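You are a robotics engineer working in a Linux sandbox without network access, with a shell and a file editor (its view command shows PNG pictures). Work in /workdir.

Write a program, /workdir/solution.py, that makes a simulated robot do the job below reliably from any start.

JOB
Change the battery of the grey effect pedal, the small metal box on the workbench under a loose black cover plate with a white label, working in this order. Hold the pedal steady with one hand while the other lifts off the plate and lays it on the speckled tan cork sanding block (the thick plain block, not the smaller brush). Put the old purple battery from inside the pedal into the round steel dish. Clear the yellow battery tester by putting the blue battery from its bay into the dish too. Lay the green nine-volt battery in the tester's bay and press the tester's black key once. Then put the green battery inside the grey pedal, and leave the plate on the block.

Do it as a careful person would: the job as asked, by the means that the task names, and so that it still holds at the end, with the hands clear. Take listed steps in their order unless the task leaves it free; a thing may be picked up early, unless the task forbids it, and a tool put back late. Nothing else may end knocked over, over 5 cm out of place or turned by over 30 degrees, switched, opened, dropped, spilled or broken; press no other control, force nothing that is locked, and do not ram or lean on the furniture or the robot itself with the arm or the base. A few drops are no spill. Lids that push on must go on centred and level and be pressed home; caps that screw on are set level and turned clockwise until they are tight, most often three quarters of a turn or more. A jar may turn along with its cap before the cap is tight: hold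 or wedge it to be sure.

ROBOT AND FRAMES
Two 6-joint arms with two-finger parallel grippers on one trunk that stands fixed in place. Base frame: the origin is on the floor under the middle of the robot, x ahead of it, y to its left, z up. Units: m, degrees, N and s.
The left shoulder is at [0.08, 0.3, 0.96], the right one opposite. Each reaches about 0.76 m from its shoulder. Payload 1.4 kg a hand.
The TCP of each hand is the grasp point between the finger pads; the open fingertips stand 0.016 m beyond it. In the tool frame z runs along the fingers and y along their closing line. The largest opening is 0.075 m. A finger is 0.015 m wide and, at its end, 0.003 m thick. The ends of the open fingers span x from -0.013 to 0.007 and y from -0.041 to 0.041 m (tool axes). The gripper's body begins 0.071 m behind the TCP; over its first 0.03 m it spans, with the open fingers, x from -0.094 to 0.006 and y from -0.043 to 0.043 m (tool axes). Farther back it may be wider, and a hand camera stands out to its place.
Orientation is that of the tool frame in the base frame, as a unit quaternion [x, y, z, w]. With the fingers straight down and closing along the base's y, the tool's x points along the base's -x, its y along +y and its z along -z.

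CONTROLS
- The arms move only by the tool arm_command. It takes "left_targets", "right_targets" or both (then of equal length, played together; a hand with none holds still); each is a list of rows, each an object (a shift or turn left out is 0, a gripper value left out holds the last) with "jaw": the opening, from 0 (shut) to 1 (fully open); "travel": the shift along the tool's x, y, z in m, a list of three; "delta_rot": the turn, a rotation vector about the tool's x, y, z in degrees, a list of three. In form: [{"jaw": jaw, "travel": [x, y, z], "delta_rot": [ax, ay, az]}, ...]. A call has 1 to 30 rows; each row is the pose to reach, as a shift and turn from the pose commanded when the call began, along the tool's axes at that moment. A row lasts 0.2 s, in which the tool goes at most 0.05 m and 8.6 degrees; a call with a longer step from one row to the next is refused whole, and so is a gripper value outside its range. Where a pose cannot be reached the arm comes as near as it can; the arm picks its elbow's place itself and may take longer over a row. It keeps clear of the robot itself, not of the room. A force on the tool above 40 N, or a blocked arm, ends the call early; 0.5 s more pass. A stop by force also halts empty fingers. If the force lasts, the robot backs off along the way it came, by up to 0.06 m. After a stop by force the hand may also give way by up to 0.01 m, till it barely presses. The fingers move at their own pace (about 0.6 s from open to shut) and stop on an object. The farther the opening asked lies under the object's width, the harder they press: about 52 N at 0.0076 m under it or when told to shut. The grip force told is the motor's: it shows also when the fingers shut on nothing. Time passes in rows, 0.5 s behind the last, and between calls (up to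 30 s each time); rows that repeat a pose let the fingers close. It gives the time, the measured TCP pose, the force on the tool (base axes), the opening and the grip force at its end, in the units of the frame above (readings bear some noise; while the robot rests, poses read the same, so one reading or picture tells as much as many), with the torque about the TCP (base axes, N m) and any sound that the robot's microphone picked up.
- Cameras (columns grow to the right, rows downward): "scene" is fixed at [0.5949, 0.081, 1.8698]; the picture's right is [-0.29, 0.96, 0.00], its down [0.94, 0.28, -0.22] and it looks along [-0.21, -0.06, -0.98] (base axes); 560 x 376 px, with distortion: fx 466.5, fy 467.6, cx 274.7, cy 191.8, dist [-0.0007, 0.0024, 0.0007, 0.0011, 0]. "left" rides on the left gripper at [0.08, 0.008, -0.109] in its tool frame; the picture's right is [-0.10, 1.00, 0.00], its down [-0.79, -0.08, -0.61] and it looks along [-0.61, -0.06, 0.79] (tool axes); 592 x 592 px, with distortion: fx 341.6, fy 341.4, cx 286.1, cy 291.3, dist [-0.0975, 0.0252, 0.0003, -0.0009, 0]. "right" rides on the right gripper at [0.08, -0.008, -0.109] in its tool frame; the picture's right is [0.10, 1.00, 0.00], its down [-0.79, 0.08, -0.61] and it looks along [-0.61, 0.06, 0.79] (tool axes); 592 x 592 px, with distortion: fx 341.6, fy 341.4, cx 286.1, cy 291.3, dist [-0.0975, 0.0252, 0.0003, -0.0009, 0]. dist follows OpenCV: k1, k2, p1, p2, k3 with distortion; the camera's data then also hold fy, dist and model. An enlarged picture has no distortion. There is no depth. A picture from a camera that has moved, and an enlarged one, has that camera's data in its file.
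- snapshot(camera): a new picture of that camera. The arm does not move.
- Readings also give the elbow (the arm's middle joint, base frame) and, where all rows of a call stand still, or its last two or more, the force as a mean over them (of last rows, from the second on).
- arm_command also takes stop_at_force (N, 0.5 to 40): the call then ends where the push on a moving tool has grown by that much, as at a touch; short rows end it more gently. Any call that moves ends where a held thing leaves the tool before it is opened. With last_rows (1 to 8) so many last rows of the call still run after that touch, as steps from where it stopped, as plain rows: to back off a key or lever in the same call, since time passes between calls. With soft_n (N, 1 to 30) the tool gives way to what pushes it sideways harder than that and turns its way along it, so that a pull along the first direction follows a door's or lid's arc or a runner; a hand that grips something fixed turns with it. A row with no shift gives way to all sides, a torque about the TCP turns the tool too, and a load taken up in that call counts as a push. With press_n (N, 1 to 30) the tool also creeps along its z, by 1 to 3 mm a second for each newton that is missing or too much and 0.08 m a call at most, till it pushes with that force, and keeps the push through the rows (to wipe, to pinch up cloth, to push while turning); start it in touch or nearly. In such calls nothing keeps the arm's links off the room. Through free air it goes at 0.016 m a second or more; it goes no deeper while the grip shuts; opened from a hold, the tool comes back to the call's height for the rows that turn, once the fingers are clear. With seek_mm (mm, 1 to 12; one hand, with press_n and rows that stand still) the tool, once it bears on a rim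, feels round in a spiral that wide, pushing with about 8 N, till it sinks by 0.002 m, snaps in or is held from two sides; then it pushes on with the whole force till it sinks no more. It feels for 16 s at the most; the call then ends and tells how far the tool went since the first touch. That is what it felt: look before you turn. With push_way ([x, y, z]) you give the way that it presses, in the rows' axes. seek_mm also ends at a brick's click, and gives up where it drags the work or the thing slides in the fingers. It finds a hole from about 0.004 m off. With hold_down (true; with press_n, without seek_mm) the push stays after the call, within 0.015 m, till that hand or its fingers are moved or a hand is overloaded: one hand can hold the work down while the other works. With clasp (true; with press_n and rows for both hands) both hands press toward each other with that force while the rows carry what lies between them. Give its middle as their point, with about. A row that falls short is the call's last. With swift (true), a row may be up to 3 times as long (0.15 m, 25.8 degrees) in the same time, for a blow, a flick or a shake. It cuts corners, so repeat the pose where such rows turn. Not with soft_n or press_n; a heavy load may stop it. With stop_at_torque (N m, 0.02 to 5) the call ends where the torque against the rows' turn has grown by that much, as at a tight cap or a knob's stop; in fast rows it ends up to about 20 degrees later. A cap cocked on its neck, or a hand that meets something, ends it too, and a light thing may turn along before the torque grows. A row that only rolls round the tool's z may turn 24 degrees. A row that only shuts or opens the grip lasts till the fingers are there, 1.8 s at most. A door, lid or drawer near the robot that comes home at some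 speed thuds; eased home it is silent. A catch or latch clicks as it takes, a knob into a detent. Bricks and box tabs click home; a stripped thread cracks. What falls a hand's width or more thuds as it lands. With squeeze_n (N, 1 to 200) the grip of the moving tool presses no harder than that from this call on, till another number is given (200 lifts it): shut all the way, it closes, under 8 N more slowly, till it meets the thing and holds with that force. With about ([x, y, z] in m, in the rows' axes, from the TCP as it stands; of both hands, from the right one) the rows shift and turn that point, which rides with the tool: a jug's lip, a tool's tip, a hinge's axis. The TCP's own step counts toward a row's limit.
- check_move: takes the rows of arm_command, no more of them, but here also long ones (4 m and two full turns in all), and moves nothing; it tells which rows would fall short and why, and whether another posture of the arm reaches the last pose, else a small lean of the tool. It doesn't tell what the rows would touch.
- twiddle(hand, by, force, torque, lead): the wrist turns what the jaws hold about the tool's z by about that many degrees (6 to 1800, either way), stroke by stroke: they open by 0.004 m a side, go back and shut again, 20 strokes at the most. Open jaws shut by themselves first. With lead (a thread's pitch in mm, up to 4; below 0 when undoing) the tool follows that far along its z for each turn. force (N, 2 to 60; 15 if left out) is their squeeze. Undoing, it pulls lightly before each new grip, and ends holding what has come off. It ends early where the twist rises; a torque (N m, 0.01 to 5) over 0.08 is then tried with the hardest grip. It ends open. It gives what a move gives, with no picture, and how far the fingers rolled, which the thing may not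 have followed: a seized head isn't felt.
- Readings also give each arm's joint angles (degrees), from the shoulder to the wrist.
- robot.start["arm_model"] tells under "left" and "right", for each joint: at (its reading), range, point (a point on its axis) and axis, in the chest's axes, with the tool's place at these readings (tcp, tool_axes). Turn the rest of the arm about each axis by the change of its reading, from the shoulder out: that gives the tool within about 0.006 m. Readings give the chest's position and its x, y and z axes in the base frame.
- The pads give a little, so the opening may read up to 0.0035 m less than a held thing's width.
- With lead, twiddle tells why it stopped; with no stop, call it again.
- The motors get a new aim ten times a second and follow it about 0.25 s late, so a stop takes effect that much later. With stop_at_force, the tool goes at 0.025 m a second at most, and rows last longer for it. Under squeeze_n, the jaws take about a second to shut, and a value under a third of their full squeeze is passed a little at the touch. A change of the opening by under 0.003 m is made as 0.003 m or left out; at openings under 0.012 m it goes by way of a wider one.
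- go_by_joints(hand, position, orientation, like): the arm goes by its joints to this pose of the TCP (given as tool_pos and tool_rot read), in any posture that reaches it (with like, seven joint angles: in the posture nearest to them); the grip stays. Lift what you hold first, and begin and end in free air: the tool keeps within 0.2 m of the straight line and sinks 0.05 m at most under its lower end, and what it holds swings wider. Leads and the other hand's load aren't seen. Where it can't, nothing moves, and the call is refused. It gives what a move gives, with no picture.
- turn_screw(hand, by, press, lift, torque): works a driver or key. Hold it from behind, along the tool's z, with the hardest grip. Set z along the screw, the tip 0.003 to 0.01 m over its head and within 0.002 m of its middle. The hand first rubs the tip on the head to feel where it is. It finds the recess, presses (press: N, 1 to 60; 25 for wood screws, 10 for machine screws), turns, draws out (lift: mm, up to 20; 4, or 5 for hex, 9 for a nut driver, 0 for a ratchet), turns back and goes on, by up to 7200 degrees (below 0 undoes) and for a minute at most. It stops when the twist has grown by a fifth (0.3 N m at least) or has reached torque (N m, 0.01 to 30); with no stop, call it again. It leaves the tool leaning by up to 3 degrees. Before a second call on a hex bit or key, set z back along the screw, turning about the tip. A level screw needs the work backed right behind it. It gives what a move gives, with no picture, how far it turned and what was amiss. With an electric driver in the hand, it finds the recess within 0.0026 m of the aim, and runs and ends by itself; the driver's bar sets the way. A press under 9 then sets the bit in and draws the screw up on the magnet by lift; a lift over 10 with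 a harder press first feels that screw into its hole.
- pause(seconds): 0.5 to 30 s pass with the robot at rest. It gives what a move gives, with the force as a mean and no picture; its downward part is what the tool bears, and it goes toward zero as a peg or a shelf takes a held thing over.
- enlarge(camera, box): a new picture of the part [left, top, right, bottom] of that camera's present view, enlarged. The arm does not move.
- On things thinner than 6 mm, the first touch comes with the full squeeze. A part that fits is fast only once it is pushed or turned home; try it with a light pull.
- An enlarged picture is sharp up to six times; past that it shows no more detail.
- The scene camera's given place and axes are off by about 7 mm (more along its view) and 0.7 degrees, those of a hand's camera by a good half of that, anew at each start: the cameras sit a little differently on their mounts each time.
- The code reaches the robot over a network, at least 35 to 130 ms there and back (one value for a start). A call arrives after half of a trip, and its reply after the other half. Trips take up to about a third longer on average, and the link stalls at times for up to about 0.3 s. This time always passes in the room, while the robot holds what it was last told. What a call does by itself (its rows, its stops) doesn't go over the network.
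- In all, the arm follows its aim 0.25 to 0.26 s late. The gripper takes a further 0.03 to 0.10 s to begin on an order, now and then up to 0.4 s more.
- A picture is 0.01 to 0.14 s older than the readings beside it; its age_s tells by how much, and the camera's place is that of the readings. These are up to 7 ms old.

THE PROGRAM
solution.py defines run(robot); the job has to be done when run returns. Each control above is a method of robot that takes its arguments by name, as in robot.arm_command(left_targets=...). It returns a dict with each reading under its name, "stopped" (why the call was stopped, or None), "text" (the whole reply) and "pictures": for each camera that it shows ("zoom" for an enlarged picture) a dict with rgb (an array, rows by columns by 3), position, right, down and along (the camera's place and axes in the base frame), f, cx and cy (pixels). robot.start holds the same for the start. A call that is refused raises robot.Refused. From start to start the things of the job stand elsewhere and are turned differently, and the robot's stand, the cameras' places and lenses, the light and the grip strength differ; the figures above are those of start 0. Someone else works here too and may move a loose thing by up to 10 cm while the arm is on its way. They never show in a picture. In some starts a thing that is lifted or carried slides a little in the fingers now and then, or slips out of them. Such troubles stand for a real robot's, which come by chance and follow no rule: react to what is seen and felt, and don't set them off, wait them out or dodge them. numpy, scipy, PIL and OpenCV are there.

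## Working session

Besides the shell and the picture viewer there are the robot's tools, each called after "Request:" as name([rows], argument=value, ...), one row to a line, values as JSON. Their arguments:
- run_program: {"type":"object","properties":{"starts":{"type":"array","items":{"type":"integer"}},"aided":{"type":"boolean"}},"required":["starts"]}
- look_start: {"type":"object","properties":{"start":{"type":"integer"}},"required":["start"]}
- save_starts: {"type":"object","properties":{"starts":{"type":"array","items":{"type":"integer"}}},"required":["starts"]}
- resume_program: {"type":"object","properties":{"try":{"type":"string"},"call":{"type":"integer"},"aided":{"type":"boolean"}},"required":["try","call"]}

Start 0 reads:
clock: 0.0
left_tool_pos: [0.3069, 0.3007, 0.885]
left_tool_rot: [0.005, 1.0, 0.004, 0.004]
left_contact_force: [-0.2, 0.0, 0.0]
left_wrist_torque: [0.02, 0.04, -0.01]
left_gripper_width: 0.075
left_gripper_force: 0.1
left_joint angles: [0.3, 7.8, 0.0, 118.3, 53.5, 90.5, -0.3]
left_elbow: [0.116, 0.3, 1.2221]
right_tool_pos: [0.3056, -0.298, 0.8845]
right_tool_rot: [-0.004, 1.0, 0.003, 0.001]
right_contact_force: [0.2, 0.2, 0.4]
right_wrist_torque: [0.01, 0.0, 0.02]
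right_gripper_width: 0.075
right_gripper_force: 0.1
right_joint angles: [0.3, 7.9, 0.0, 118.4, 53.6, 89.7, -0.3]
right_elbow: [0.1161, -0.3001, 1.221]
chest position: [0.0, 0.0001, 0.96]
chest axes: [[1.0, 0.0, 0.0], [0.0, 1.0, 0.0], [0.0, 0.0, 1.0]]
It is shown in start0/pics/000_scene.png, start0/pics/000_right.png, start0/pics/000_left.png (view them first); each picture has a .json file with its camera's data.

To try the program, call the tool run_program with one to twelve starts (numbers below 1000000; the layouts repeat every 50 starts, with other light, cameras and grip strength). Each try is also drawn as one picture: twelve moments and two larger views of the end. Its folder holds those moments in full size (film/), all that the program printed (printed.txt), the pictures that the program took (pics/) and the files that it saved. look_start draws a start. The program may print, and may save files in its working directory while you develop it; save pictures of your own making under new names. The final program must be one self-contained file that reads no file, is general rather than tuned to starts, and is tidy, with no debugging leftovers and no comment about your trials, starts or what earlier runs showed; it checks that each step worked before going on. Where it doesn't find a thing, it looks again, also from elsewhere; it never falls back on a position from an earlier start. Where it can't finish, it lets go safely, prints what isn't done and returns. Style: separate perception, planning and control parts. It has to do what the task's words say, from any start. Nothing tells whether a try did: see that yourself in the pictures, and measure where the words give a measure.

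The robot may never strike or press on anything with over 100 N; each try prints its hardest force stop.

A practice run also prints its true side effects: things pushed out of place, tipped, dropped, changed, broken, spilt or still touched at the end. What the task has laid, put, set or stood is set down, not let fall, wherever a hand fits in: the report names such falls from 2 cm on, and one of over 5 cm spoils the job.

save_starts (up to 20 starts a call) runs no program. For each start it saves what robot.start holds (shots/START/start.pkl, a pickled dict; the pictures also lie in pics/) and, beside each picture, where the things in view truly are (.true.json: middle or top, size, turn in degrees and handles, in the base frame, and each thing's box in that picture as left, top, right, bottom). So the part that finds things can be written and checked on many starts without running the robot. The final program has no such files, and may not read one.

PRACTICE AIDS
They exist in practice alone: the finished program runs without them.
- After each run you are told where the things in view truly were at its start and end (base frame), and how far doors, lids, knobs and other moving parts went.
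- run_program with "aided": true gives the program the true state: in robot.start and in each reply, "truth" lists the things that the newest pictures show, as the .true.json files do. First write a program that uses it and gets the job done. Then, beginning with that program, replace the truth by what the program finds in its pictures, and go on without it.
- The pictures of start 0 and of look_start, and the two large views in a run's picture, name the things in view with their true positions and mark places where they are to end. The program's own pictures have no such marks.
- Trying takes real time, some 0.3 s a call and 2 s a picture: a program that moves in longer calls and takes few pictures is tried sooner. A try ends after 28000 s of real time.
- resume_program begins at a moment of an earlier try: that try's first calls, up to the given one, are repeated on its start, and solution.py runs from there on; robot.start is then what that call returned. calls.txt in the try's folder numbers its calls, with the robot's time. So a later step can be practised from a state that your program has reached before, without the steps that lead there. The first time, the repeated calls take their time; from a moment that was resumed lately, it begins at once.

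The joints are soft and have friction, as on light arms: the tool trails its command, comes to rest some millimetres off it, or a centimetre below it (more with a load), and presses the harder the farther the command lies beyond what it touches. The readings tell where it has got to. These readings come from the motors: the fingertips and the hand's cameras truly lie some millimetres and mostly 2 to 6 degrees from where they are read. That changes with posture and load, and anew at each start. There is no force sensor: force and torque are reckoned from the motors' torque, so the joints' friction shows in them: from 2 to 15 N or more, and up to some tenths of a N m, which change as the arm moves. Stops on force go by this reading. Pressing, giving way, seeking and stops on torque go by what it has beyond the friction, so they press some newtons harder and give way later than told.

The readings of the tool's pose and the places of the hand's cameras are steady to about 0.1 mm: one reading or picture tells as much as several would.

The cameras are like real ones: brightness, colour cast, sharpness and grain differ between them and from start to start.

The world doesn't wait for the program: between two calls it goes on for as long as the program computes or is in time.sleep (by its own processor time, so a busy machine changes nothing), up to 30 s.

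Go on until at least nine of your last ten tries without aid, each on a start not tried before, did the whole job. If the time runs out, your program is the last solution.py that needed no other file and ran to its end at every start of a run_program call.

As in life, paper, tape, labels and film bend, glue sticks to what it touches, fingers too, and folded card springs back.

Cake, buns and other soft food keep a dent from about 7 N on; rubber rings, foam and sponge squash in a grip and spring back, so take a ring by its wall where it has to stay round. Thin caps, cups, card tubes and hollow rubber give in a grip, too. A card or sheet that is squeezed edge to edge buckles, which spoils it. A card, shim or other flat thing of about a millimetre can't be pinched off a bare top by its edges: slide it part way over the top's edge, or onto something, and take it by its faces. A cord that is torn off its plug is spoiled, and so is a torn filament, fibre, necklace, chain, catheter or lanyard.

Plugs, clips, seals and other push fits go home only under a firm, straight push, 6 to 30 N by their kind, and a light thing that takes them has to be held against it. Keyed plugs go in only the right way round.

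```bash
cd /workdir; ls -laR . | head -50; nproc; free -g; python3 -c "import sys, numpy, scipy, cv2, PIL; print(sys.version, numpy.__version__, scipy.__version__, cv2.__version__)"; pip list 2>/dev/null
```

```text
.:
total 16
drwxr-xr-x  4 agent agent 4096 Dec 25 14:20 .
drwxr-xr-x 22 root  root  4096 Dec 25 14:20 ..
drwxr-xr-x  2 agent agent 4096 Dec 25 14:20 pics
drwxr-xr-x  3 agent agent 4096 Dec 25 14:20 start0

./pics:
total 8
drwxr-xr-x 2 agent agent 4096 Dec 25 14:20 .
drwxr-xr-x 4 agent agent 4096 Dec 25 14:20 ..

./start0:
total 12
drwxr-xr-x 3 agent agent 4096 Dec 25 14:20 .
drwxr-xr-x 4 agent agent 4096 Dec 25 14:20 ..
drwxr-xr-x 2 agent agent 4096 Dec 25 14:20 pics

./start0/pics:
total 1476
drwxr-xr-x 2 agent agent   4096 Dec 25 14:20 .
drwxr-xr-x 3 agent agent   4096 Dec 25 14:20 ..
-rw-r--r-- 1 agent agent    276 Jan  1  1970 000_left.json
-rw-r--r-- 1 agent agent 517375 Jan  1  1970 000_left.png
-rw-r--r-- 1 agent agent    276 Jan  1  1970 000_right.json
-rw-r--r-- 1 agent agent 572753 Jan  1  1970 000_right.png
-rw-r--r-- 1 agent agent    274 Jan  1  1970 000_scene.json
-rw-r--r-- 1 agent agent 394851 Jan  1  1970 000_scene.png
2
               total        used        free      shared  buff/cache   available
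Mem:               3           0           3           0           0           3
Swap:              0           0           0
3.13.15 (main, Aug  5 2026, 12:25:43) [GCC 15.3.0] 2.3.5 1.16.1 4.12.0
```

View /workdir/start0/pics/000_scene.png

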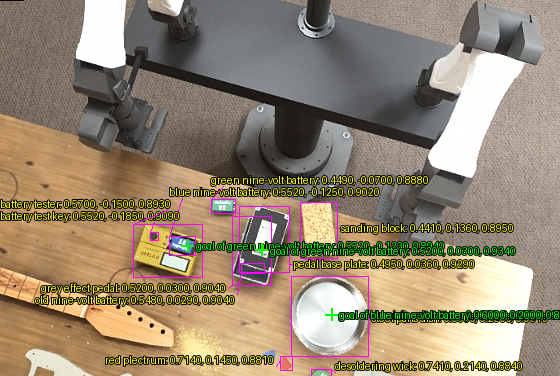

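View /workdir/start0/pics/000_right.png

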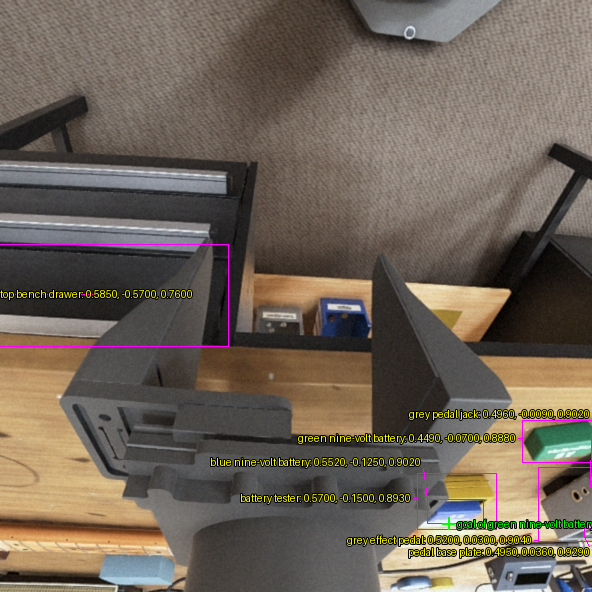

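View /workdir/start0/pics/000_left.png

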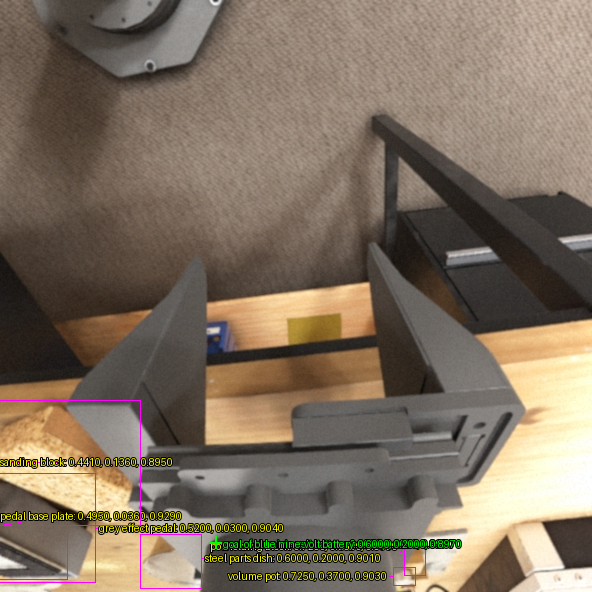

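Request:
save_starts(starts=[0,1,2,3,4,5,6,7,8,9,10,11,12,13,14,15,16,17,18,19])

```text
shots/0: start.pkl, pics/000_scene.true.json, pics/000_right.true.json, pics/000_left.true.json
shots/1: start.pkl, pics/000_scene.true.json, pics/000_right.true.json, pics/000_left.true.json
shots/2: start.pkl, pics/000_scene.true.json, pics/000_right.true.json, pics/000_left.true.json
shots/3: start.pkl, pics/000_scene.true.json, pics/000_right.true.json, pics/000_left.true.json
shots/4: start.pkl, pics/000_scene.true.json, pics/000_right.true.json, pics/000_left.true.json
shots/5: start.pkl, pics/000_scene.true.json, pics/000_right.true.json, pics/000_left.true.json
shots/6: start.pkl, pics/000_scene.true.json, pics/000_right.true.json, pics/000_left.true.json
shots/7: start.pkl, pics/000_scene.true.json, pics/000_right.true.json, pics/000_left.true.json
shots/8: start.pkl, pics/000_scene.true.json, pics/000_right.true.json, pics/000_left.true.json
shots/9: start.pkl, pics/000_scene.true.json, pics/000_right.true.json, pics/000_left.true.json
shots/10: start.pkl, pics/000_scene.true.json, pics/000_right.true.json, pics/000_left.true.json
shots/11: start.pkl, pics/000_scene.true.json, pics/000_right.true.json, pics/000_left.true.json
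shots/12: start.pkl, pics/000_scene.true.json, pics/000_right.true.json, pics/000_left.true.json
shots/13: start.pkl, pics/000_scene.true.json, pics/000_right.true.json, pics/000_left.true.json
shots/14: start.pkl, pics/000_scene.true.json, pics/000_right.true.json, pics/000_left.true.json
shots/15: start.pkl, pics/000_scene.true.json, pics/000_right.true.json, pics/000_left.true.json
shots/16: start.pkl, pics/000_scene.true.json, pics/000_right.true.json, pics/000_left.true.json
shots/17: start.pkl, pics/000_scene.true.json, pics/000_right.true.json, pics/000_left.true.json
shots/18: start.pkl, pics/000_scene.true.json, pics/000_right.true.json, pics/000_left.true.json
shots/19: start.pkl, pics/000_scene.true.json, pics/000_right.true.json, pics/000_left.true.json
```

```bash
cd /workdir; cat start0/pics/*.json; ls -R shots | head -30
```

```text
{"position": [0.2262, 0.3077, 0.9942], "right": [0.1082, 0.9941, 0.0087], "down": [0.7817, -0.0905, 0.6171], "along": [0.6143, -0.06, -0.7868], "f": 341.6, "cx": 286.1, "cy": 291.3, "fy": 341.4, "dist": [-0.0975, 0.0252, 0.0003, -0.0009, 0], "model": "radial", "age_s": 0.104}{"position": [0.226, -0.3066, 0.9943], "right": [-0.1062, 0.9944, 0.0052], "down": [0.785, 0.0807, 0.6143], "along": [0.6104, 0.0694, -0.7891], "f": 341.6, "cx": 286.1, "cy": 291.3, "fy": 341.4, "dist": [-0.0975, 0.0252, 0.0003, -0.0009, 0], "model": "radial", "age_s": 0.099}{"position": [0.5949, 0.081, 1.8698], "right": [-0.2868, 0.958, 0.0], "down": [0.9356, 0.2801, -0.2151], "along": [-0.2061, -0.0617, -0.9766], "f": 466.5, "cx": 274.7, "cy": 191.8, "fy": 467.6, "dist": [-0.0007, 0.0024, 0.0007, 0.0011, 0], "model": "radial", "age_s": 0.108}shots:
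0
1
10
11
12
13
14
15
16
17
18
19
2
3
4
5
6
7
8
9

shots/0:
pics
start.pkl

shots/0/pics:
000_left.json
000_left.png
000_left.true.json
```

```bash
cd /workdir; cat shots/0/pics/000_scene.true.json; echo; python3 -c "
import pickle
s=pickle.load(open('shots/0/start.pkl','rb'))
for k,v in s.items():
    if k=='pictures':
        for c,p in v.items(): print(c,{a:(b.shape if a=='rgb' else b) for a,b in p.items()})
    else: print(k,':',v)
"
```

```text
{"time_s": 0.0, "things": [{"name": "grey effect pedal", "centre": [0.52, 0.03, 0.904], "size": [0.122, 0.074, 0.048], "yaw": 0.0, "tilt": 0, "foot_top_z": [0.88, 0.928], "box": [232, 216, 271, 285]}, {"name": "pedal base plate", "centre": [0.495, 0.036, 0.929], "size": [0.12, 0.072, 0.003], "yaw": 0.0, "tilt": 0, "foot_top_z": [0.928, 0.931], "box": [239, 206, 289, 272]}, {"name": "sanding block", "centre": [0.441, 0.136, 0.895], "size": [0.11, 0.062, 0.03], "yaw": -158.0, "tilt": 0, "foot_top_z": [0.88, 0.91], "box": [300, 202, 337, 258]}, {"name": "old nine-volt battery", "centre": [0.548, 0.029, 0.904], "size": [0.048, 0.026, 0.017], "yaw": -90.0, "tilt": 0, "foot_top_z": [0.896, 0.913], "box": [241, 263, 264, 273]}, {"name": "steel parts dish", "centre": [0.6, 0.2, 0.901], "size": [0.15, 0.146, 0.042], "yaw": -90.0, "tilt": 0, "foot_top_z": [0.88, 0.922], "box": [291, 276, 368, 356]}, {"name": "blue nine-volt battery", "centre": [0.552, -0.125, 0.902], "size": [0.048, 0.026, 0.017], "yaw": -90.0, "tilt": 0, "foot_top_z": [0.894, 0.911], "box": [169, 236, 195, 255]}, {"name": "green nine-volt battery", "centre": [0.449, -0.07, 0.888], "size": [0.048, 0.026, 0.017], "yaw": 104.0, "tilt": 0, "foot_top_z": [0.88, 0.897], "box": [211, 199, 235, 213]}, {"name": "tester bay", "top": [0.552, -0.123, 0.894], "size": [0.056, 0.034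], "yaw": -90.0}, {"name": "battery test key", "centre": [0.552, -0.185, 0.909], "handles": [[0.552, -0.185, 0.911]], "moves": "slides", "axis": [0.0, 0.0, -1.0], "now": -0.0, "shut_open": [0.0, 0.002], "box": [150, 232, 158, 240]}, {"name": "battery tester", "centre": [0.57, -0.15, 0.893], "size": [0.12, 0.08, 0.026], "yaw": -90.0, "tilt": 0, "foot_top_z": [0.88, 0.906], "box": [133, 224, 202, 277]}, {"name": "grey pedal jack", "centre": [0.496, -0.009, 0.902], "moves": "turns", "axis": [0.0, -1.0, 0.0], "pivot": [0.496, -0.007, 0.902], "now": 0.0, "shut_open": [0.0, 8.0]}, {"name": "top bench drawer", "centre": [0.585, -0.57, 0.76], "handles": [[0.4, -0.58, 0.837]], "moves": "slides", "axis": [-1.0, 0.0, 0.0], "now": 0.0, "shut_open": [0.0, 0.36]}, {"name": "pot holding block", "centre": [0.725, 0.355, 0.895], "size": [0.09, 0.05, 0.018], "yaw": -90.0, "tilt": 0, "foot_top_z": [0.886, 0.904]}, {"name": "volume pot", "centre": [0.725, 0.37, 0.903], "size": [0.034, 0.025, 0.026], "yaw": -90.0, "tilt": 0, "foot_top_z": [0.89, 0.916]}, {"name": "desoldering wick", "centre": [0.741, 0.214, 0.884], "size": [0.075, 0.04, 0.008], "yaw": -20.0, "tilt": 0, "foot_top_z": [0.88, 0.888], "box": [311, 369, 331, 384]}, {"name": "red plectrum", "centre": [0.714, 0.145, 0.881], "size": [0.022, 0.026, 0.001], "yaw": -60.0, "tilt": 0, "foot_top_z": [0.88, 0.881], "box": [280, 356, 292, 370]}]}
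stopped : None
text : clock: 0.0
left_tool_pos: [0.3069, 0.3007, 0.885]
left_tool_rot: [0.005, 1.0, 0.004, 0.004]
left_contact_force: [-0.2, 0.0, 0.0]
left_wrist_torque: [0.02, 0.04, -0.01]
left_gripper_width: 0.075
left_gripper_force: 0.1
left_joint angles: [0.3, 7.8, 0.0, 118.3, 53.5, 90.5, -0.3]
left_elbow: [0.116, 0.3, 1.2221]
right_tool_pos: [0.3056, -0.298, 0.8845]
right_tool_rot: [-0.004, 1.0, 0.003, 0.001]
right_contact_force: [0.2, 0.2, 0.4]
right_wrist_torque: [0.01, 0.0, 0.02]
right_gripper_width: 0.075
right_gripper_force: 0.1
right_joint angles: [0.3, 7.9, 0.0, 118.4, 53.6, 89.7, -0.3]
right_elbow: [0.1161, -0.3001, 1.221]
chest position: [0.0, 0.0001, 0.96]
chest axes: [[1.0, 0.0, 0.0], [0.0, 1.0, 0.0], [0.0, 0.0, 1.0]]
clock : 0.0
left_tool_pos : [0.3069, 0.3007, 0.885]
left_tool_rot : [0.005, 1.0, 0.004, 0.004]
left_contact_force : [-0.2, 0.0, 0.0]
left_wrist_torque : [0.02, 0.04, -0.01]
left_gripper_width : 0.075
left_gripper_force : 0.1
left_joint angles : [0.3, 7.8, 0.0, 118.3, 53.5, 90.5, -0.3]
left_elbow : [0.116, 0.3, 1.2221]
right_tool_pos : [0.3056, -0.298, 0.8845]
right_tool_rot : [-0.004, 1.0, 0.003, 0.001]
right_contact_force : [0.2, 0.2, 0.4]
right_wrist_torque : [0.01, 0.0, 0.02]
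right_gripper_width : 0.075
right_gripper_force : 0.1
right_joint angles : [0.3, 7.9, 0.0, 118.4, 53.6, 89.7, -0.3]
right_elbow : [0.1161, -0.3001, 1.221]
chest position : [0.0, 0.0001, 0.96]
chest axes : [[1.0, 0.0, 0.0], [0.0, 1.0, 0.0], [0.0, 0.0, 1.0]]
scene {'position': array([0.5949, 0.081 , 1.8698]), 'right': array([-0.2868,  0.958 ,  0.    ]), 'down': array([ 0.9356,  0.2801, -0.2151]), 'along': array([-0.2061, -0.0617, -0.9766]), 'f': 466.5, 'cx': 274.7, 'cy': 191.8, 'fy': 467.6, 'dist': array([-0.0007,  0.0024,  0.0007,  0.0011,  0.    ]), 'model': 'radial', 'age_s': 0.108, 'rgb': (376, 560, 3)}
right {'position': array([ 0.226 , -0.3066,  0.9943]), 'right': array([-0.1062,  0.9944,  0.0052]), 'down': array([0.785 , 0.0807, 0.6143]), 'along': array([ 0.6104,  0.0694, -0.7891]), 'f': 341.6, 'cx': 286.1, 'cy': 291.3, 'fy': 341.4, 'dist': array([-0.0975,  0.0252,  0.0003, -0.0009,  0.    ]), 'model': 'radial', 'age_s': 0.099, 'rgb': (592, 592, 3)}
left {'position': array([0.2262, 0.3077, 0.9942]), 'right': array([0.1082, 0.9941, 0.0087]), 'down': array([ 0.7817, -0.0905,  0.6171]), 'along': array([ 0.6143, -0.06  , -0.7868]), 'f': 341.6, 'cx': 286.1, 'cy': 291.3, 'fy': 341.4, 'dist': array([-0.0975,  0.0252,  0.0003, -0.0009,  0.    ]), 'model': 'radial', 'age_s': 0.104, 'rgb': (592, 592, 3)}
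arm_model : {'left': {'at': [0.28, 7.81, 0.0, 118.3, 53.5, 90.48, -0.31], 'range': [[-148.0, 173.0], [-88.0, 118.0], [0.0, 0.0], [2.0, 175.0], [-88.0, 88.0], [2.0, 178.0], [-118.0, 118.0]], 'point': [[0.06, 0.3, -0.0409], [0.08, 0.2999, 0.0], [0.08, 0.2999, 0.0], [0.1159, 0.2997, 0.2615], [0.3492, 0.2985, 0.1656], [0.3892, 0.2984, 0.0919], [0.3499, 0.2989, 0.0563]], 'axis': [[0.0, 0.0, -1.0], [0.0049, 1.0, 0.0], [0.0, 0.0, 0.0], [0.0049, 1.0, 0.0], [0.0049, 1.0, 0.0], [1.0, -0.0049, 0.0066], [-0.0067, -0.0083, 0.9999]], 'slides': [False, False, False, False, False, False, False], 'tcp': [0.3068, 0.3004, -0.075], 'tool_axes': [[-0.9999, 0.0103, -0.0066], [0.0103, 0.9999, 0.0084], [0.0067, 0.0083, -0.9999]]}, 'right': {'at': [0.28, 7.9, 0.0, 118.39, 53.64, 89.65, -0.26], 'range': [[-148.0, 173.0], [-88.0, 118.0], [0.0, 0.0], [2.0, 175.0], [-88.0, 88.0], [2.0, 178.0], [-118.0, 118.0]], 'point': [[0.06, -0.3, -0.0409], [0.08, -0.2999, 0.0], [0.08, -0.2999, 0.0], [0.1163, -0.2997, 0.2615], [0.3493, -0.2986, 0.1648], [0.3889, -0.2984, 0.0909], [0.3494, -0.2984, 0.0555]], 'axis': [[0.0, 0.0, 1.0], [-0.0049, 1.0, 0.0], [0.0, 0.0, 0.0], [-0.0049, 1.0, 0.0], [-0.0049, 1.0, 0.0], [-1.0, -0.0049, -0.0013], [0.0012, 0.006, -1.0]], 'slides': [False, False, False, False, False, False, False], 'tcp': [0.3056, -0.298, -0.0755], 'tool_axes': [[-1.0, -0.0094, -0.0013], [-0.0094, 0.9999, 0.006], [0.0012, 0.006, -1.0]]}}
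```

Request:
save_starts(starts=[20,21,22,23,24,25,26,27,28,29,30,31,32,33,34,35,36,37,38,39])

```text
shots/20: start.pkl, pics/000_scene.true.json, pics/000_right.true.json, pics/000_left.true.json
shots/21: start.pkl, pics/000_scene.true.json, pics/000_right.true.json, pics/000_left.true.json
shots/22: start.pkl, pics/000_scene.true.json, pics/000_right.true.json, pics/000_left.true.json
shots/23: start.pkl, pics/000_scene.true.json, pics/000_right.true.json, pics/000_left.true.json
shots/24: start.pkl, pics/000_scene.true.json, pics/000_right.true.json, pics/000_left.true.json
shots/25: start.pkl, pics/000_scene.true.json, pics/000_right.true.json, pics/000_left.true.json
shots/26: start.pkl, pics/000_scene.true.json, pics/000_right.true.json, pics/000_left.true.json
shots/27: start.pkl, pics/000_scene.true.json, pics/000_right.true.json, pics/000_left.true.json
shots/28: start.pkl, pics/000_scene.true.json, pics/000_right.true.json, pics/000_left.true.json
shots/29: start.pkl, pics/000_scene.true.json, pics/000_right.true.json, pics/000_left.true.json
shots/30: start.pkl, pics/000_scene.true.json, pics/000_right.true.json, pics/000_left.true.json
shots/31: start.pkl, pics/000_scene.true.json, pics/000_right.true.json, pics/000_left.true.json
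shots/32: start.pkl, pics/000_scene.true.json, pics/000_right.true.json, pics/000_left.true.json
shots/33: start.pkl, pics/000_scene.true.json, pics/000_right.true.json, pics/000_left.true.json
shots/34: start.pkl, pics/000_scene.true.json, pics/000_right.true.json, pics/000_left.true.json
shots/35: start.pkl, pics/000_scene.true.json, pics/000_right.true.json, pics/000_left.true.json
shots/36: start.pkl, pics/000_scene.true.json, pics/000_right.true.json, pics/000_left.true.json
shots/37: start.pkl, pics/000_scene.true.json, pics/000_right.true.json, pics/000_left.true.json
shots/38: start.pkl, pics/000_scene.true.json, pics/000_right.true.json, pics/000_left.true.json
shots/39: start.pkl, pics/000_scene.true.json, pics/000_right.true.json, pics/000_left.true.json
```

```bash
cd /workdir; mkdir -p dev view; cat > dev/mont.py <<'E'
import sys, cv2, numpy as np
def mont(files, out, cols=3, scale=1.0, labels=None):
    ims=[cv2.imread(f) if isinstance(f,str) else f for f in files]
    ims=[cv2.resize(i,None,fx=scale,fy=scale,interpolation=cv2.INTER_AREA if scale<1 else cv2.INTER_CUBIC) for i in ims]
    h=max(i.shape[0] for i in ims); w=max(i.shape[1] for i in ims)
    rows=(len(ims)+cols-1)//cols
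    M=np.zeros((rows*h,cols*w,3),np.uint8)
    for k,i in enumerate(ims):
        r,c=divmod(k,cols); M[r*h:r*h+i.shape[0],c*w:c*w+i.shape[1]]=i
        t=labels[k] if labels else (files[k].split('/')[-1] if isinstance(files[k],str) else str(k))
        cv2.putText(M,str(t),(c*w+4,r*h+14),0,0.5,(0,0,0),3); cv2.putText(M,str(t),(c*w+4,r*h+14),0,0.5,(0,255,255),1)
    cv2.imwrite(out,M)
if __name__=='__main__':
    mont(sys.argv[4:],sys.argv[1],int(sys.argv[2]),float(sys.argv[3]))
E
python3 -c "
import sys; sys.path.insert(0,'dev')
from mont import mont
mont([f'shots/{i}/pics/000_scene.png' for i in range(12)],'view/a.png',3,1,list(range(12)))
import json,pickle,numpy as np
for i in range(40):
    t=json.load(open(f'shots/{i}/pics/000_scene.true.json'))['things']
    d={x['name']:x for x in t}
    s=pickle.load(open(f'shots/{i}/start.pkl','rb'))
    o=f'{i:2d} '
    for n in ['grey effect pedal','pedal base plate','sanding block','steel parts dish','green nine-volt battery','battery tester']:
        x=d.get(n)
        o+=(f'{x[\"centre\"][0]:.3f},{x[\"centre\"][1]:6.3f},{x[\"yaw\"]:4.0f} | ' if x else '------ | ')
    print(o, d['battery tester']['foot_top_z'][0], s['chest position'][2])
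"

```

```text
 0 0.520, 0.030,   0 | 0.495, 0.036,   0 | 0.441, 0.136,-158 | 0.600, 0.200, -90 | 0.449,-0.070, 104 | 0.570,-0.150, -90 |  0.88 0.96
 1 0.520, 0.030,   0 | 0.495, 0.036,   0 | 0.443, 0.144, -88 | 0.599, 0.186, 175 | 0.444,-0.040,  23 | 0.570,-0.150, -90 |  0.88 0.9601
 2 0.470,-0.020,   0 | 0.445,-0.014,   0 | 0.416, 0.176, 104 | 0.550, 0.150, -90 | 0.415,-0.108,-141 | 0.520,-0.200, -90 |  0.88 0.96
 3 0.520, 0.030,   0 | 0.495, 0.036,   0 | 0.474, 0.165, -94 | 0.600, 0.200, -90 | 0.423,-0.050,  -5 | 0.570,-0.150, -90 |  0.88 0.9599
 4 0.520,-0.070,   0 | 0.495,-0.064,   0 | 0.440, 0.068,-122 | 0.591, 0.100, -83 | 0.485,-0.183,   0 | 0.570,-0.250, -90 |  0.88 0.9599
 5 0.470,-0.070,   0 | 0.445,-0.064,   0 | 0.399, 0.032, 161 | 0.550, 0.100, -90 | 0.403,-0.219,   6 | 0.520,-0.250, -90 |  0.88 0.9601
 6 0.520, 0.030,   0 | 0.495, 0.036,   0 | 0.433, 0.164,  70 | 0.600, 0.200, -90 | 0.465,-0.080, -35 | 0.570,-0.150, -90 |  0.88 0.9598
 7 0.470,-0.020,   0 | 0.445,-0.014,   0 | 0.398, 0.261, 146 | 0.550, 0.150, -90 | 0.425,-0.187, -85 | 0.520,-0.200, -90 |  0.88 0.96
 8 0.520,-0.020,   0 | 0.495,-0.014,   0 | 0.445, 0.239,-123 | 0.600, 0.150, -90 | 0.463,-0.112, 157 | 0.570,-0.200, -90 |  0.88 0.9599
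 9 0.470,-0.020,   0 | 0.445,-0.014,   0 | 0.381, 0.161, -52 | 0.540, 0.135,   3 | 0.427,-0.134,  -3 | 0.520,-0.200, -90 |  0.88 0.96
10 0.470,-0.020,   0 | 0.445,-0.014,   0 | 0.375, 0.134, -88 | 0.550, 0.150, -90 | 0.440,-0.134, -47 | 0.520,-0.200, -90 |  0.88 0.9601
11 0.520, 0.030,   0 | 0.495, 0.036,   0 | 0.445, 0.181,   4 | 0.600, 0.200, -90 | 0.443,-0.059,-170 | 0.570,-0.150, -90 |  0.88 0.96
12 0.470, 0.030,   0 | 0.445, 0.036,   0 | 0.397, 0.188,  53 | 0.550, 0.200, -90 | 0.454,-0.076,  90 | 0.520,-0.150, -90 |  0.88 0.9599Traceback (most recent call last):
  File "<string>", line 14, in <module>
    print(o, d['battery tester']['foot_top_z'][0], s['chest position'][2])
             ~^^^^^^^^^^^^^^^^^^
KeyError: 'battery tester'
```

View /workdir/view/a.png

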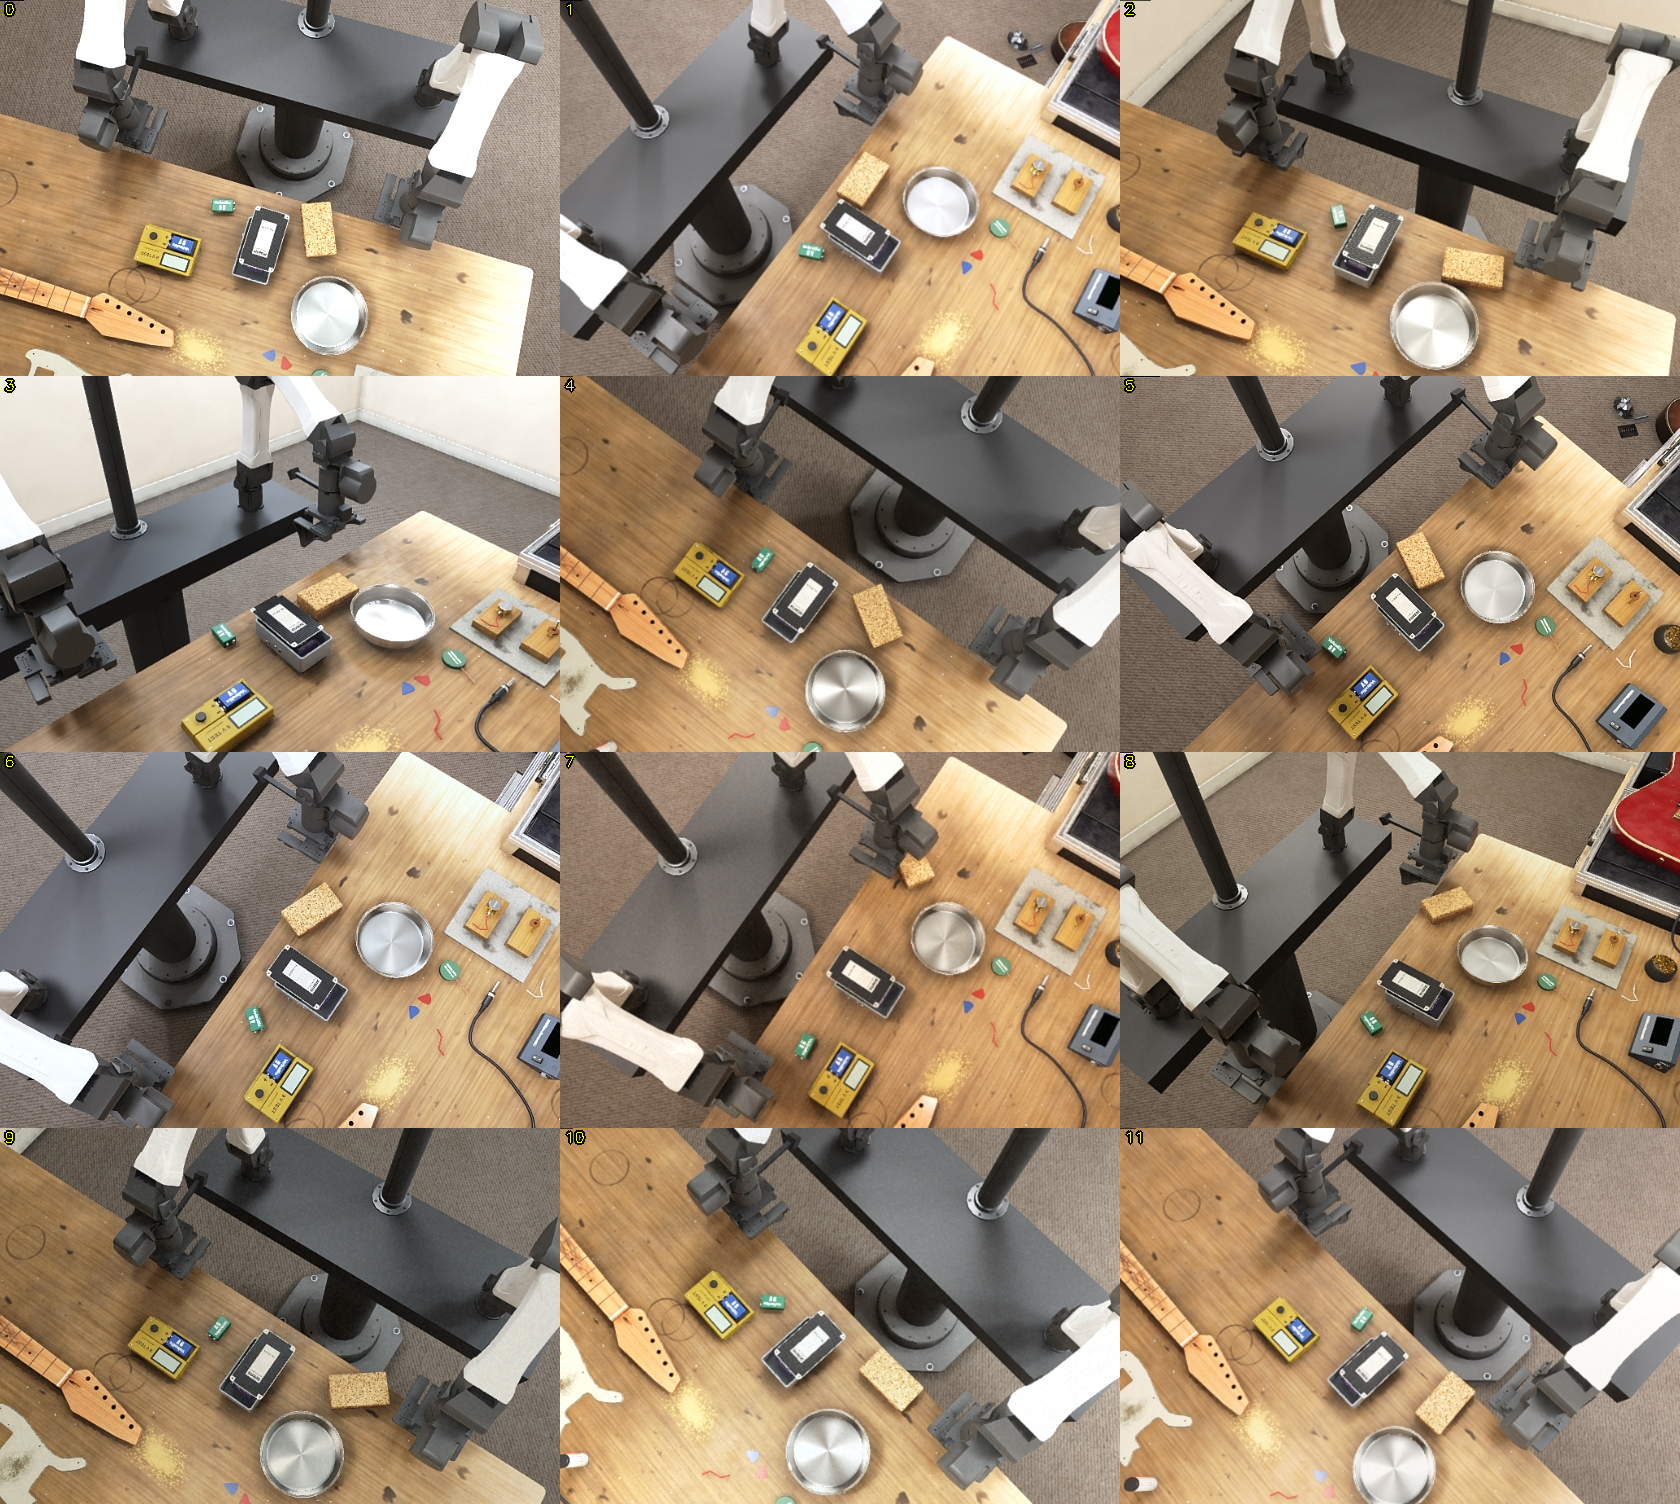

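```bash
cd /workdir; python3 -c "
import sys; sys.path.insert(0,'dev')
from mont import mont
mont([f'shots/{i}/pics/000_scene.png' for i in range(12,40)],'view/a.png',5,0.7,list(range(12,40)))
import json,pickle,numpy as np
for i in range(40):
    d={}
    for c in ['left','right','scene']:
        t=json.load(open(f'shots/{i}/pics/000_{c}.true.json'))['things']
        d.update({x['name']:x for x in t})
    s=pickle.load(open(f'shots/{i}/start.pkl','rb'))
    o=f'{i:2d} '
    for n in ['grey effect pedal','old nine-volt battery','sanding block','steel parts dish','green nine-volt battery','battery tester']:
        x=d.get(n)
        o+=(f'{x[\"centre\"][0]:.3f},{x[\"centre\"][1]:6.3f},{x[\"yaw\"]:4.0f}|' if x else '-----------------|')
    p=s['pictures']['scene']
    print(o, p['position'].round(2), round(p['f']), s['left_tool_pos'][0], s['left_tool_pos'][2])
"

```

```text
 0 0.520, 0.030,   0|0.548, 0.029, -90|0.441, 0.136,-158|0.600, 0.200, -90|0.449,-0.070, 104|0.570,-0.150, -90| [0.59 0.08 1.87] 466 0.3069 0.885
 1 0.520, 0.030,   0|0.548, 0.029, -90|0.443, 0.144, -88|0.599, 0.186, 175|0.444,-0.040,  23|0.570,-0.150, -90| [ 0.65 -0.24  1.83] 491 0.3066 0.8853
 2 0.470,-0.020,   0|0.498,-0.021, -90|0.416, 0.176, 104|0.550, 0.150, -90|0.415,-0.108,-141|0.520,-0.200, -90| [0.83 0.2  1.72] 480 0.3067 0.8844
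 3 0.520, 0.030,   0|0.548, 0.029, -90|0.474, 0.165, -94|0.600, 0.200, -90|0.423,-0.050,  -5|0.570,-0.150, -90| [ 0.96 -0.39  1.54] 496 0.302 0.8884
 4 0.520,-0.070,   0|0.548,-0.071, -90|0.440, 0.068,-122|0.591, 0.100, -83|0.485,-0.183,   0|0.570,-0.250, -90| [0.53 0.03 1.89] 507 0.302 0.8884
 5 0.470,-0.070,   0|0.498,-0.071, -90|0.399, 0.032, 161|0.550, 0.100, -90|0.403,-0.219,   6|0.520,-0.250, -90| [ 0.55 -0.2   1.84] 464 0.3066 0.885
 6 0.520, 0.030,   0|0.548, 0.029, -90|0.433, 0.164,  70|0.600, 0.200, -90|0.465,-0.080, -35|0.570,-0.150, -90| [ 0.56 -0.1   1.88] 506 0.304 0.8851
 7 0.470,-0.020,   0|0.498,-0.021, -90|0.398, 0.261, 146|0.550, 0.150, -90|0.425,-0.187, -85|0.520,-0.200, -90| [ 0.48 -0.16  1.86] 481 0.2982 0.8848
 8 0.520,-0.020,   0|0.548,-0.021, -90|0.445, 0.239,-123|0.600, 0.150, -90|0.463,-0.112, 157|0.570,-0.200, -90| [ 0.72 -0.44  1.71] 454 0.3084 0.8861
 9 0.470,-0.020,   0|0.498,-0.021, -90|0.381, 0.161, -52|0.540, 0.135,   3|0.427,-0.134,  -3|0.520,-0.200, -90| [0.61 0.14 1.84] 500 0.3083 0.8854
10 0.470,-0.020,   0|0.498,-0.021, -90|0.375, 0.134, -88|0.550, 0.150, -90|0.440,-0.134, -47|0.520,-0.200, -90| [0.52 0.15 1.86] 507 0.3048 0.8848
11 0.520, 0.030,   0|0.548, 0.029, -90|0.445, 0.181,   4|0.600, 0.200, -90|0.443,-0.059,-170|0.570,-0.150, -90| [0.61 0.22 1.84] 487 0.3053 0.8845
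12 0.470, 0.030,   0|0.498, 0.029, -90|0.397, 0.188,  53|0.550, 0.200, -90|0.454,-0.076,  90|0.520,-0.150, -90| [0.51 0.28 1.83] 507 0.3085 0.8854
13 0.420, 0.030,   0|0.448, 0.029, -90|0.324, 0.187, -92|0.500, 0.200, -90|0.322,-0.113, 103|-----------------| [ 0.43 -0.11  1.91] 507 0.305 1.0326
14 0.520,-0.020,   0|0.548,-0.021, -90|0.452, 0.178,  52|0.600, 0.150, -90|0.432,-0.122, 123|0.570,-0.200, -90| [ 0.54 -0.2   1.85] 472 0.3056 0.8853
15 0.470,-0.020,   0|0.498,-0.021, -90|0.388, 0.197, -22|0.550, 0.150, -90|0.363,-0.116, -16|0.520,-0.200, -90| [ 0.42 -0.1   2.22] 507 0.3061 0.8852
16 0.470,-0.020,   0|0.498,-0.021, -90|0.394, 0.180,-169|0.550, 0.150, -90|0.443,-0.164, -87|0.520,-0.200, -90| [ 0.57 -0.04  1.86] 507 0.3058 0.8855
17 0.470, 0.030,   0|0.498, 0.029, -90|0.389, 0.186,-160|0.550, 0.200, -90|0.474,-0.036,-174|0.520,-0.150, -90| [0.67 0.03 1.84] 507 0.3031 0.8854
18 0.470,-0.020,   0|0.498,-0.021, -90|0.384, 0.150, -26|0.550, 0.150, -90|0.376,-0.177, -40|0.520,-0.200, -90| [0.82 0.34 1.65] 465 0.3029 0.8931
19 0.420,-0.020,   0|0.448,-0.021, -90|0.391, 0.091, -44|0.489, 0.268, -85|0.385,-0.114, 148|0.470,-0.200, -90| [ 0.59 -0.27  1.89] 436 0.3139 1.0341
20 0.420,-0.020,   0|0.448,-0.021, -90|0.342, 0.228,  37|0.500, 0.150, -90|0.314,-0.131, 164|0.470,-0.200, -90| [0.83 0.35 1.59] 480 0.3061 1.0332
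21 0.420,-0.020,   0|0.448,-0.021, -90|0.345, 0.190, -64|0.500, 0.150, -90|0.385,-0.168, -52|0.470,-0.200, -90| [ 0.56 -0.3   1.86] 486 0.3064 1.033
22 0.470,-0.070,   0|0.498,-0.071, -90|0.410, 0.170, -61|0.550, 0.100, -90|0.384,-0.190, 116|0.520,-0.250, -90| [0.52 0.2  1.84] 507 0.3053 0.8879
23 0.420, 0.030,   0|0.448, 0.029, -90|0.364, 0.282, -86|0.500, 0.200, -90|0.347,-0.075,  47|-----------------| [ 0.56 -0.3   1.88] 507 0.3057 1.0333
24 0.470,-0.020,   0|0.498,-0.021, -90|0.391, 0.204,  82|0.537, 0.145, -93|0.368,-0.099, -58|0.520,-0.200, -90| [0.74 0.31 1.71] 488 0.3054 0.8857
25 0.520, 0.030,   0|0.548, 0.029, -90|0.433, 0.219,   8|0.600, 0.200, -90|0.489,-0.121, -85|0.570,-0.150, -90| [0.61 0.14 1.87] 477 0.3012 0.8898
26 0.470,-0.020,   0|0.498,-0.021, -90|0.380, 0.130,  72|0.537, 0.130, 159|0.399,-0.087,   9|0.520,-0.200, -90| [0.69 0.55 1.58] 507 0.3052 0.8887
27 0.470,-0.020,   0|0.498,-0.021, -90|0.399, 0.159, -40|0.550, 0.150, -90|0.383,-0.111, 154|0.520,-0.200, -90| [ 0.51 -0.6   1.59] 441 0.3072 0.8847
28 0.470,-0.020,   0|0.498,-0.021, -90|0.366, 0.211,  96|0.523, 0.142, -23|0.386,-0.188, -89|0.520,-0.200, -90| [0.56 0.02 1.89] 481 0.2933 0.8847
29 0.470,-0.020,   0|0.498,-0.021, -90|0.381, 0.257, -57|0.550, 0.150, -90|0.381,-0.139,  50|0.520,-0.200, -90| [ 0.4  -0.45  1.75] 460 0.2927 0.8845
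30 0.520, 0.030,   0|0.548, 0.029, -90|0.444, 0.219,-169|0.600, 0.200, -90|0.490,-0.130, 142|0.570,-0.150, -90| [0.56 0.28 1.84] 474 0.3051 0.887
31 0.520, 0.030,   0|0.548, 0.029, -90|0.433, 0.127,   1|0.600, 0.200, -90|0.425,-0.063, -65|0.570,-0.150, -90| [0.56 0.26 1.83] 482 0.3069 0.8857
32 0.520,-0.020,   0|0.548,-0.021, -90|0.447, 0.178,  26|0.600, 0.150, -90|0.416,-0.055,  52|0.570,-0.200, -90| [ 0.53 -0.11  2.23] 507 0.3075 0.8856
33 0.520, 0.030,   0|0.548, 0.029, -90|0.445, 0.135,  32|0.607, 0.154, 180|0.432,-0.099,  47|0.570,-0.150, -90| [0.5  0.26 1.84] 507 0.3079 0.8855
34 0.470,-0.020,   0|0.498,-0.021, -90|0.398, 0.175, 112|0.550, 0.150, -90|0.429,-0.186, 153|0.520,-0.200, -90| [ 0.41 -0.28  1.83] 474 0.3055 0.8851
35 0.520,-0.020,   0|0.548,-0.021, -90|0.478, 0.258,  88|0.600, 0.150, -90|0.407,-0.166, 103|0.570,-0.200, -90| [0.66 0.48 1.69] 437 0.3088 0.8856
36 0.470,-0.020,   0|0.498,-0.021, -90|0.405, 0.171, 128|0.550, 0.150, -90|0.408,-0.181,-148|0.520,-0.200, -90| [ 0.98 -0.25  1.56] 505 0.3049 0.8846
37 0.520, 0.030,   0|0.548, 0.029, -90|0.435, 0.199,-169|0.600, 0.200, -90|0.469,-0.079,-149|0.570,-0.150, -90| [ 1.07 -0.37  1.46] 507 0.3058 0.8849
38 0.520, 0.030,   0|0.548, 0.029, -90|0.433, 0.187,  96|0.592, 0.225,  87|0.415,-0.037, 147|0.570,-0.150, -90| [0.59 0.02 1.87] 490 0.3052 0.8884
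39 0.520,-0.070,   0|0.548,-0.071, -90|0.440, 0.051,  75|0.600, 0.100, -90|0.475,-0.144, 179|0.570,-0.250, -90| [ 0.85 -0.59  1.49] 458 0.3056 0.8853
```

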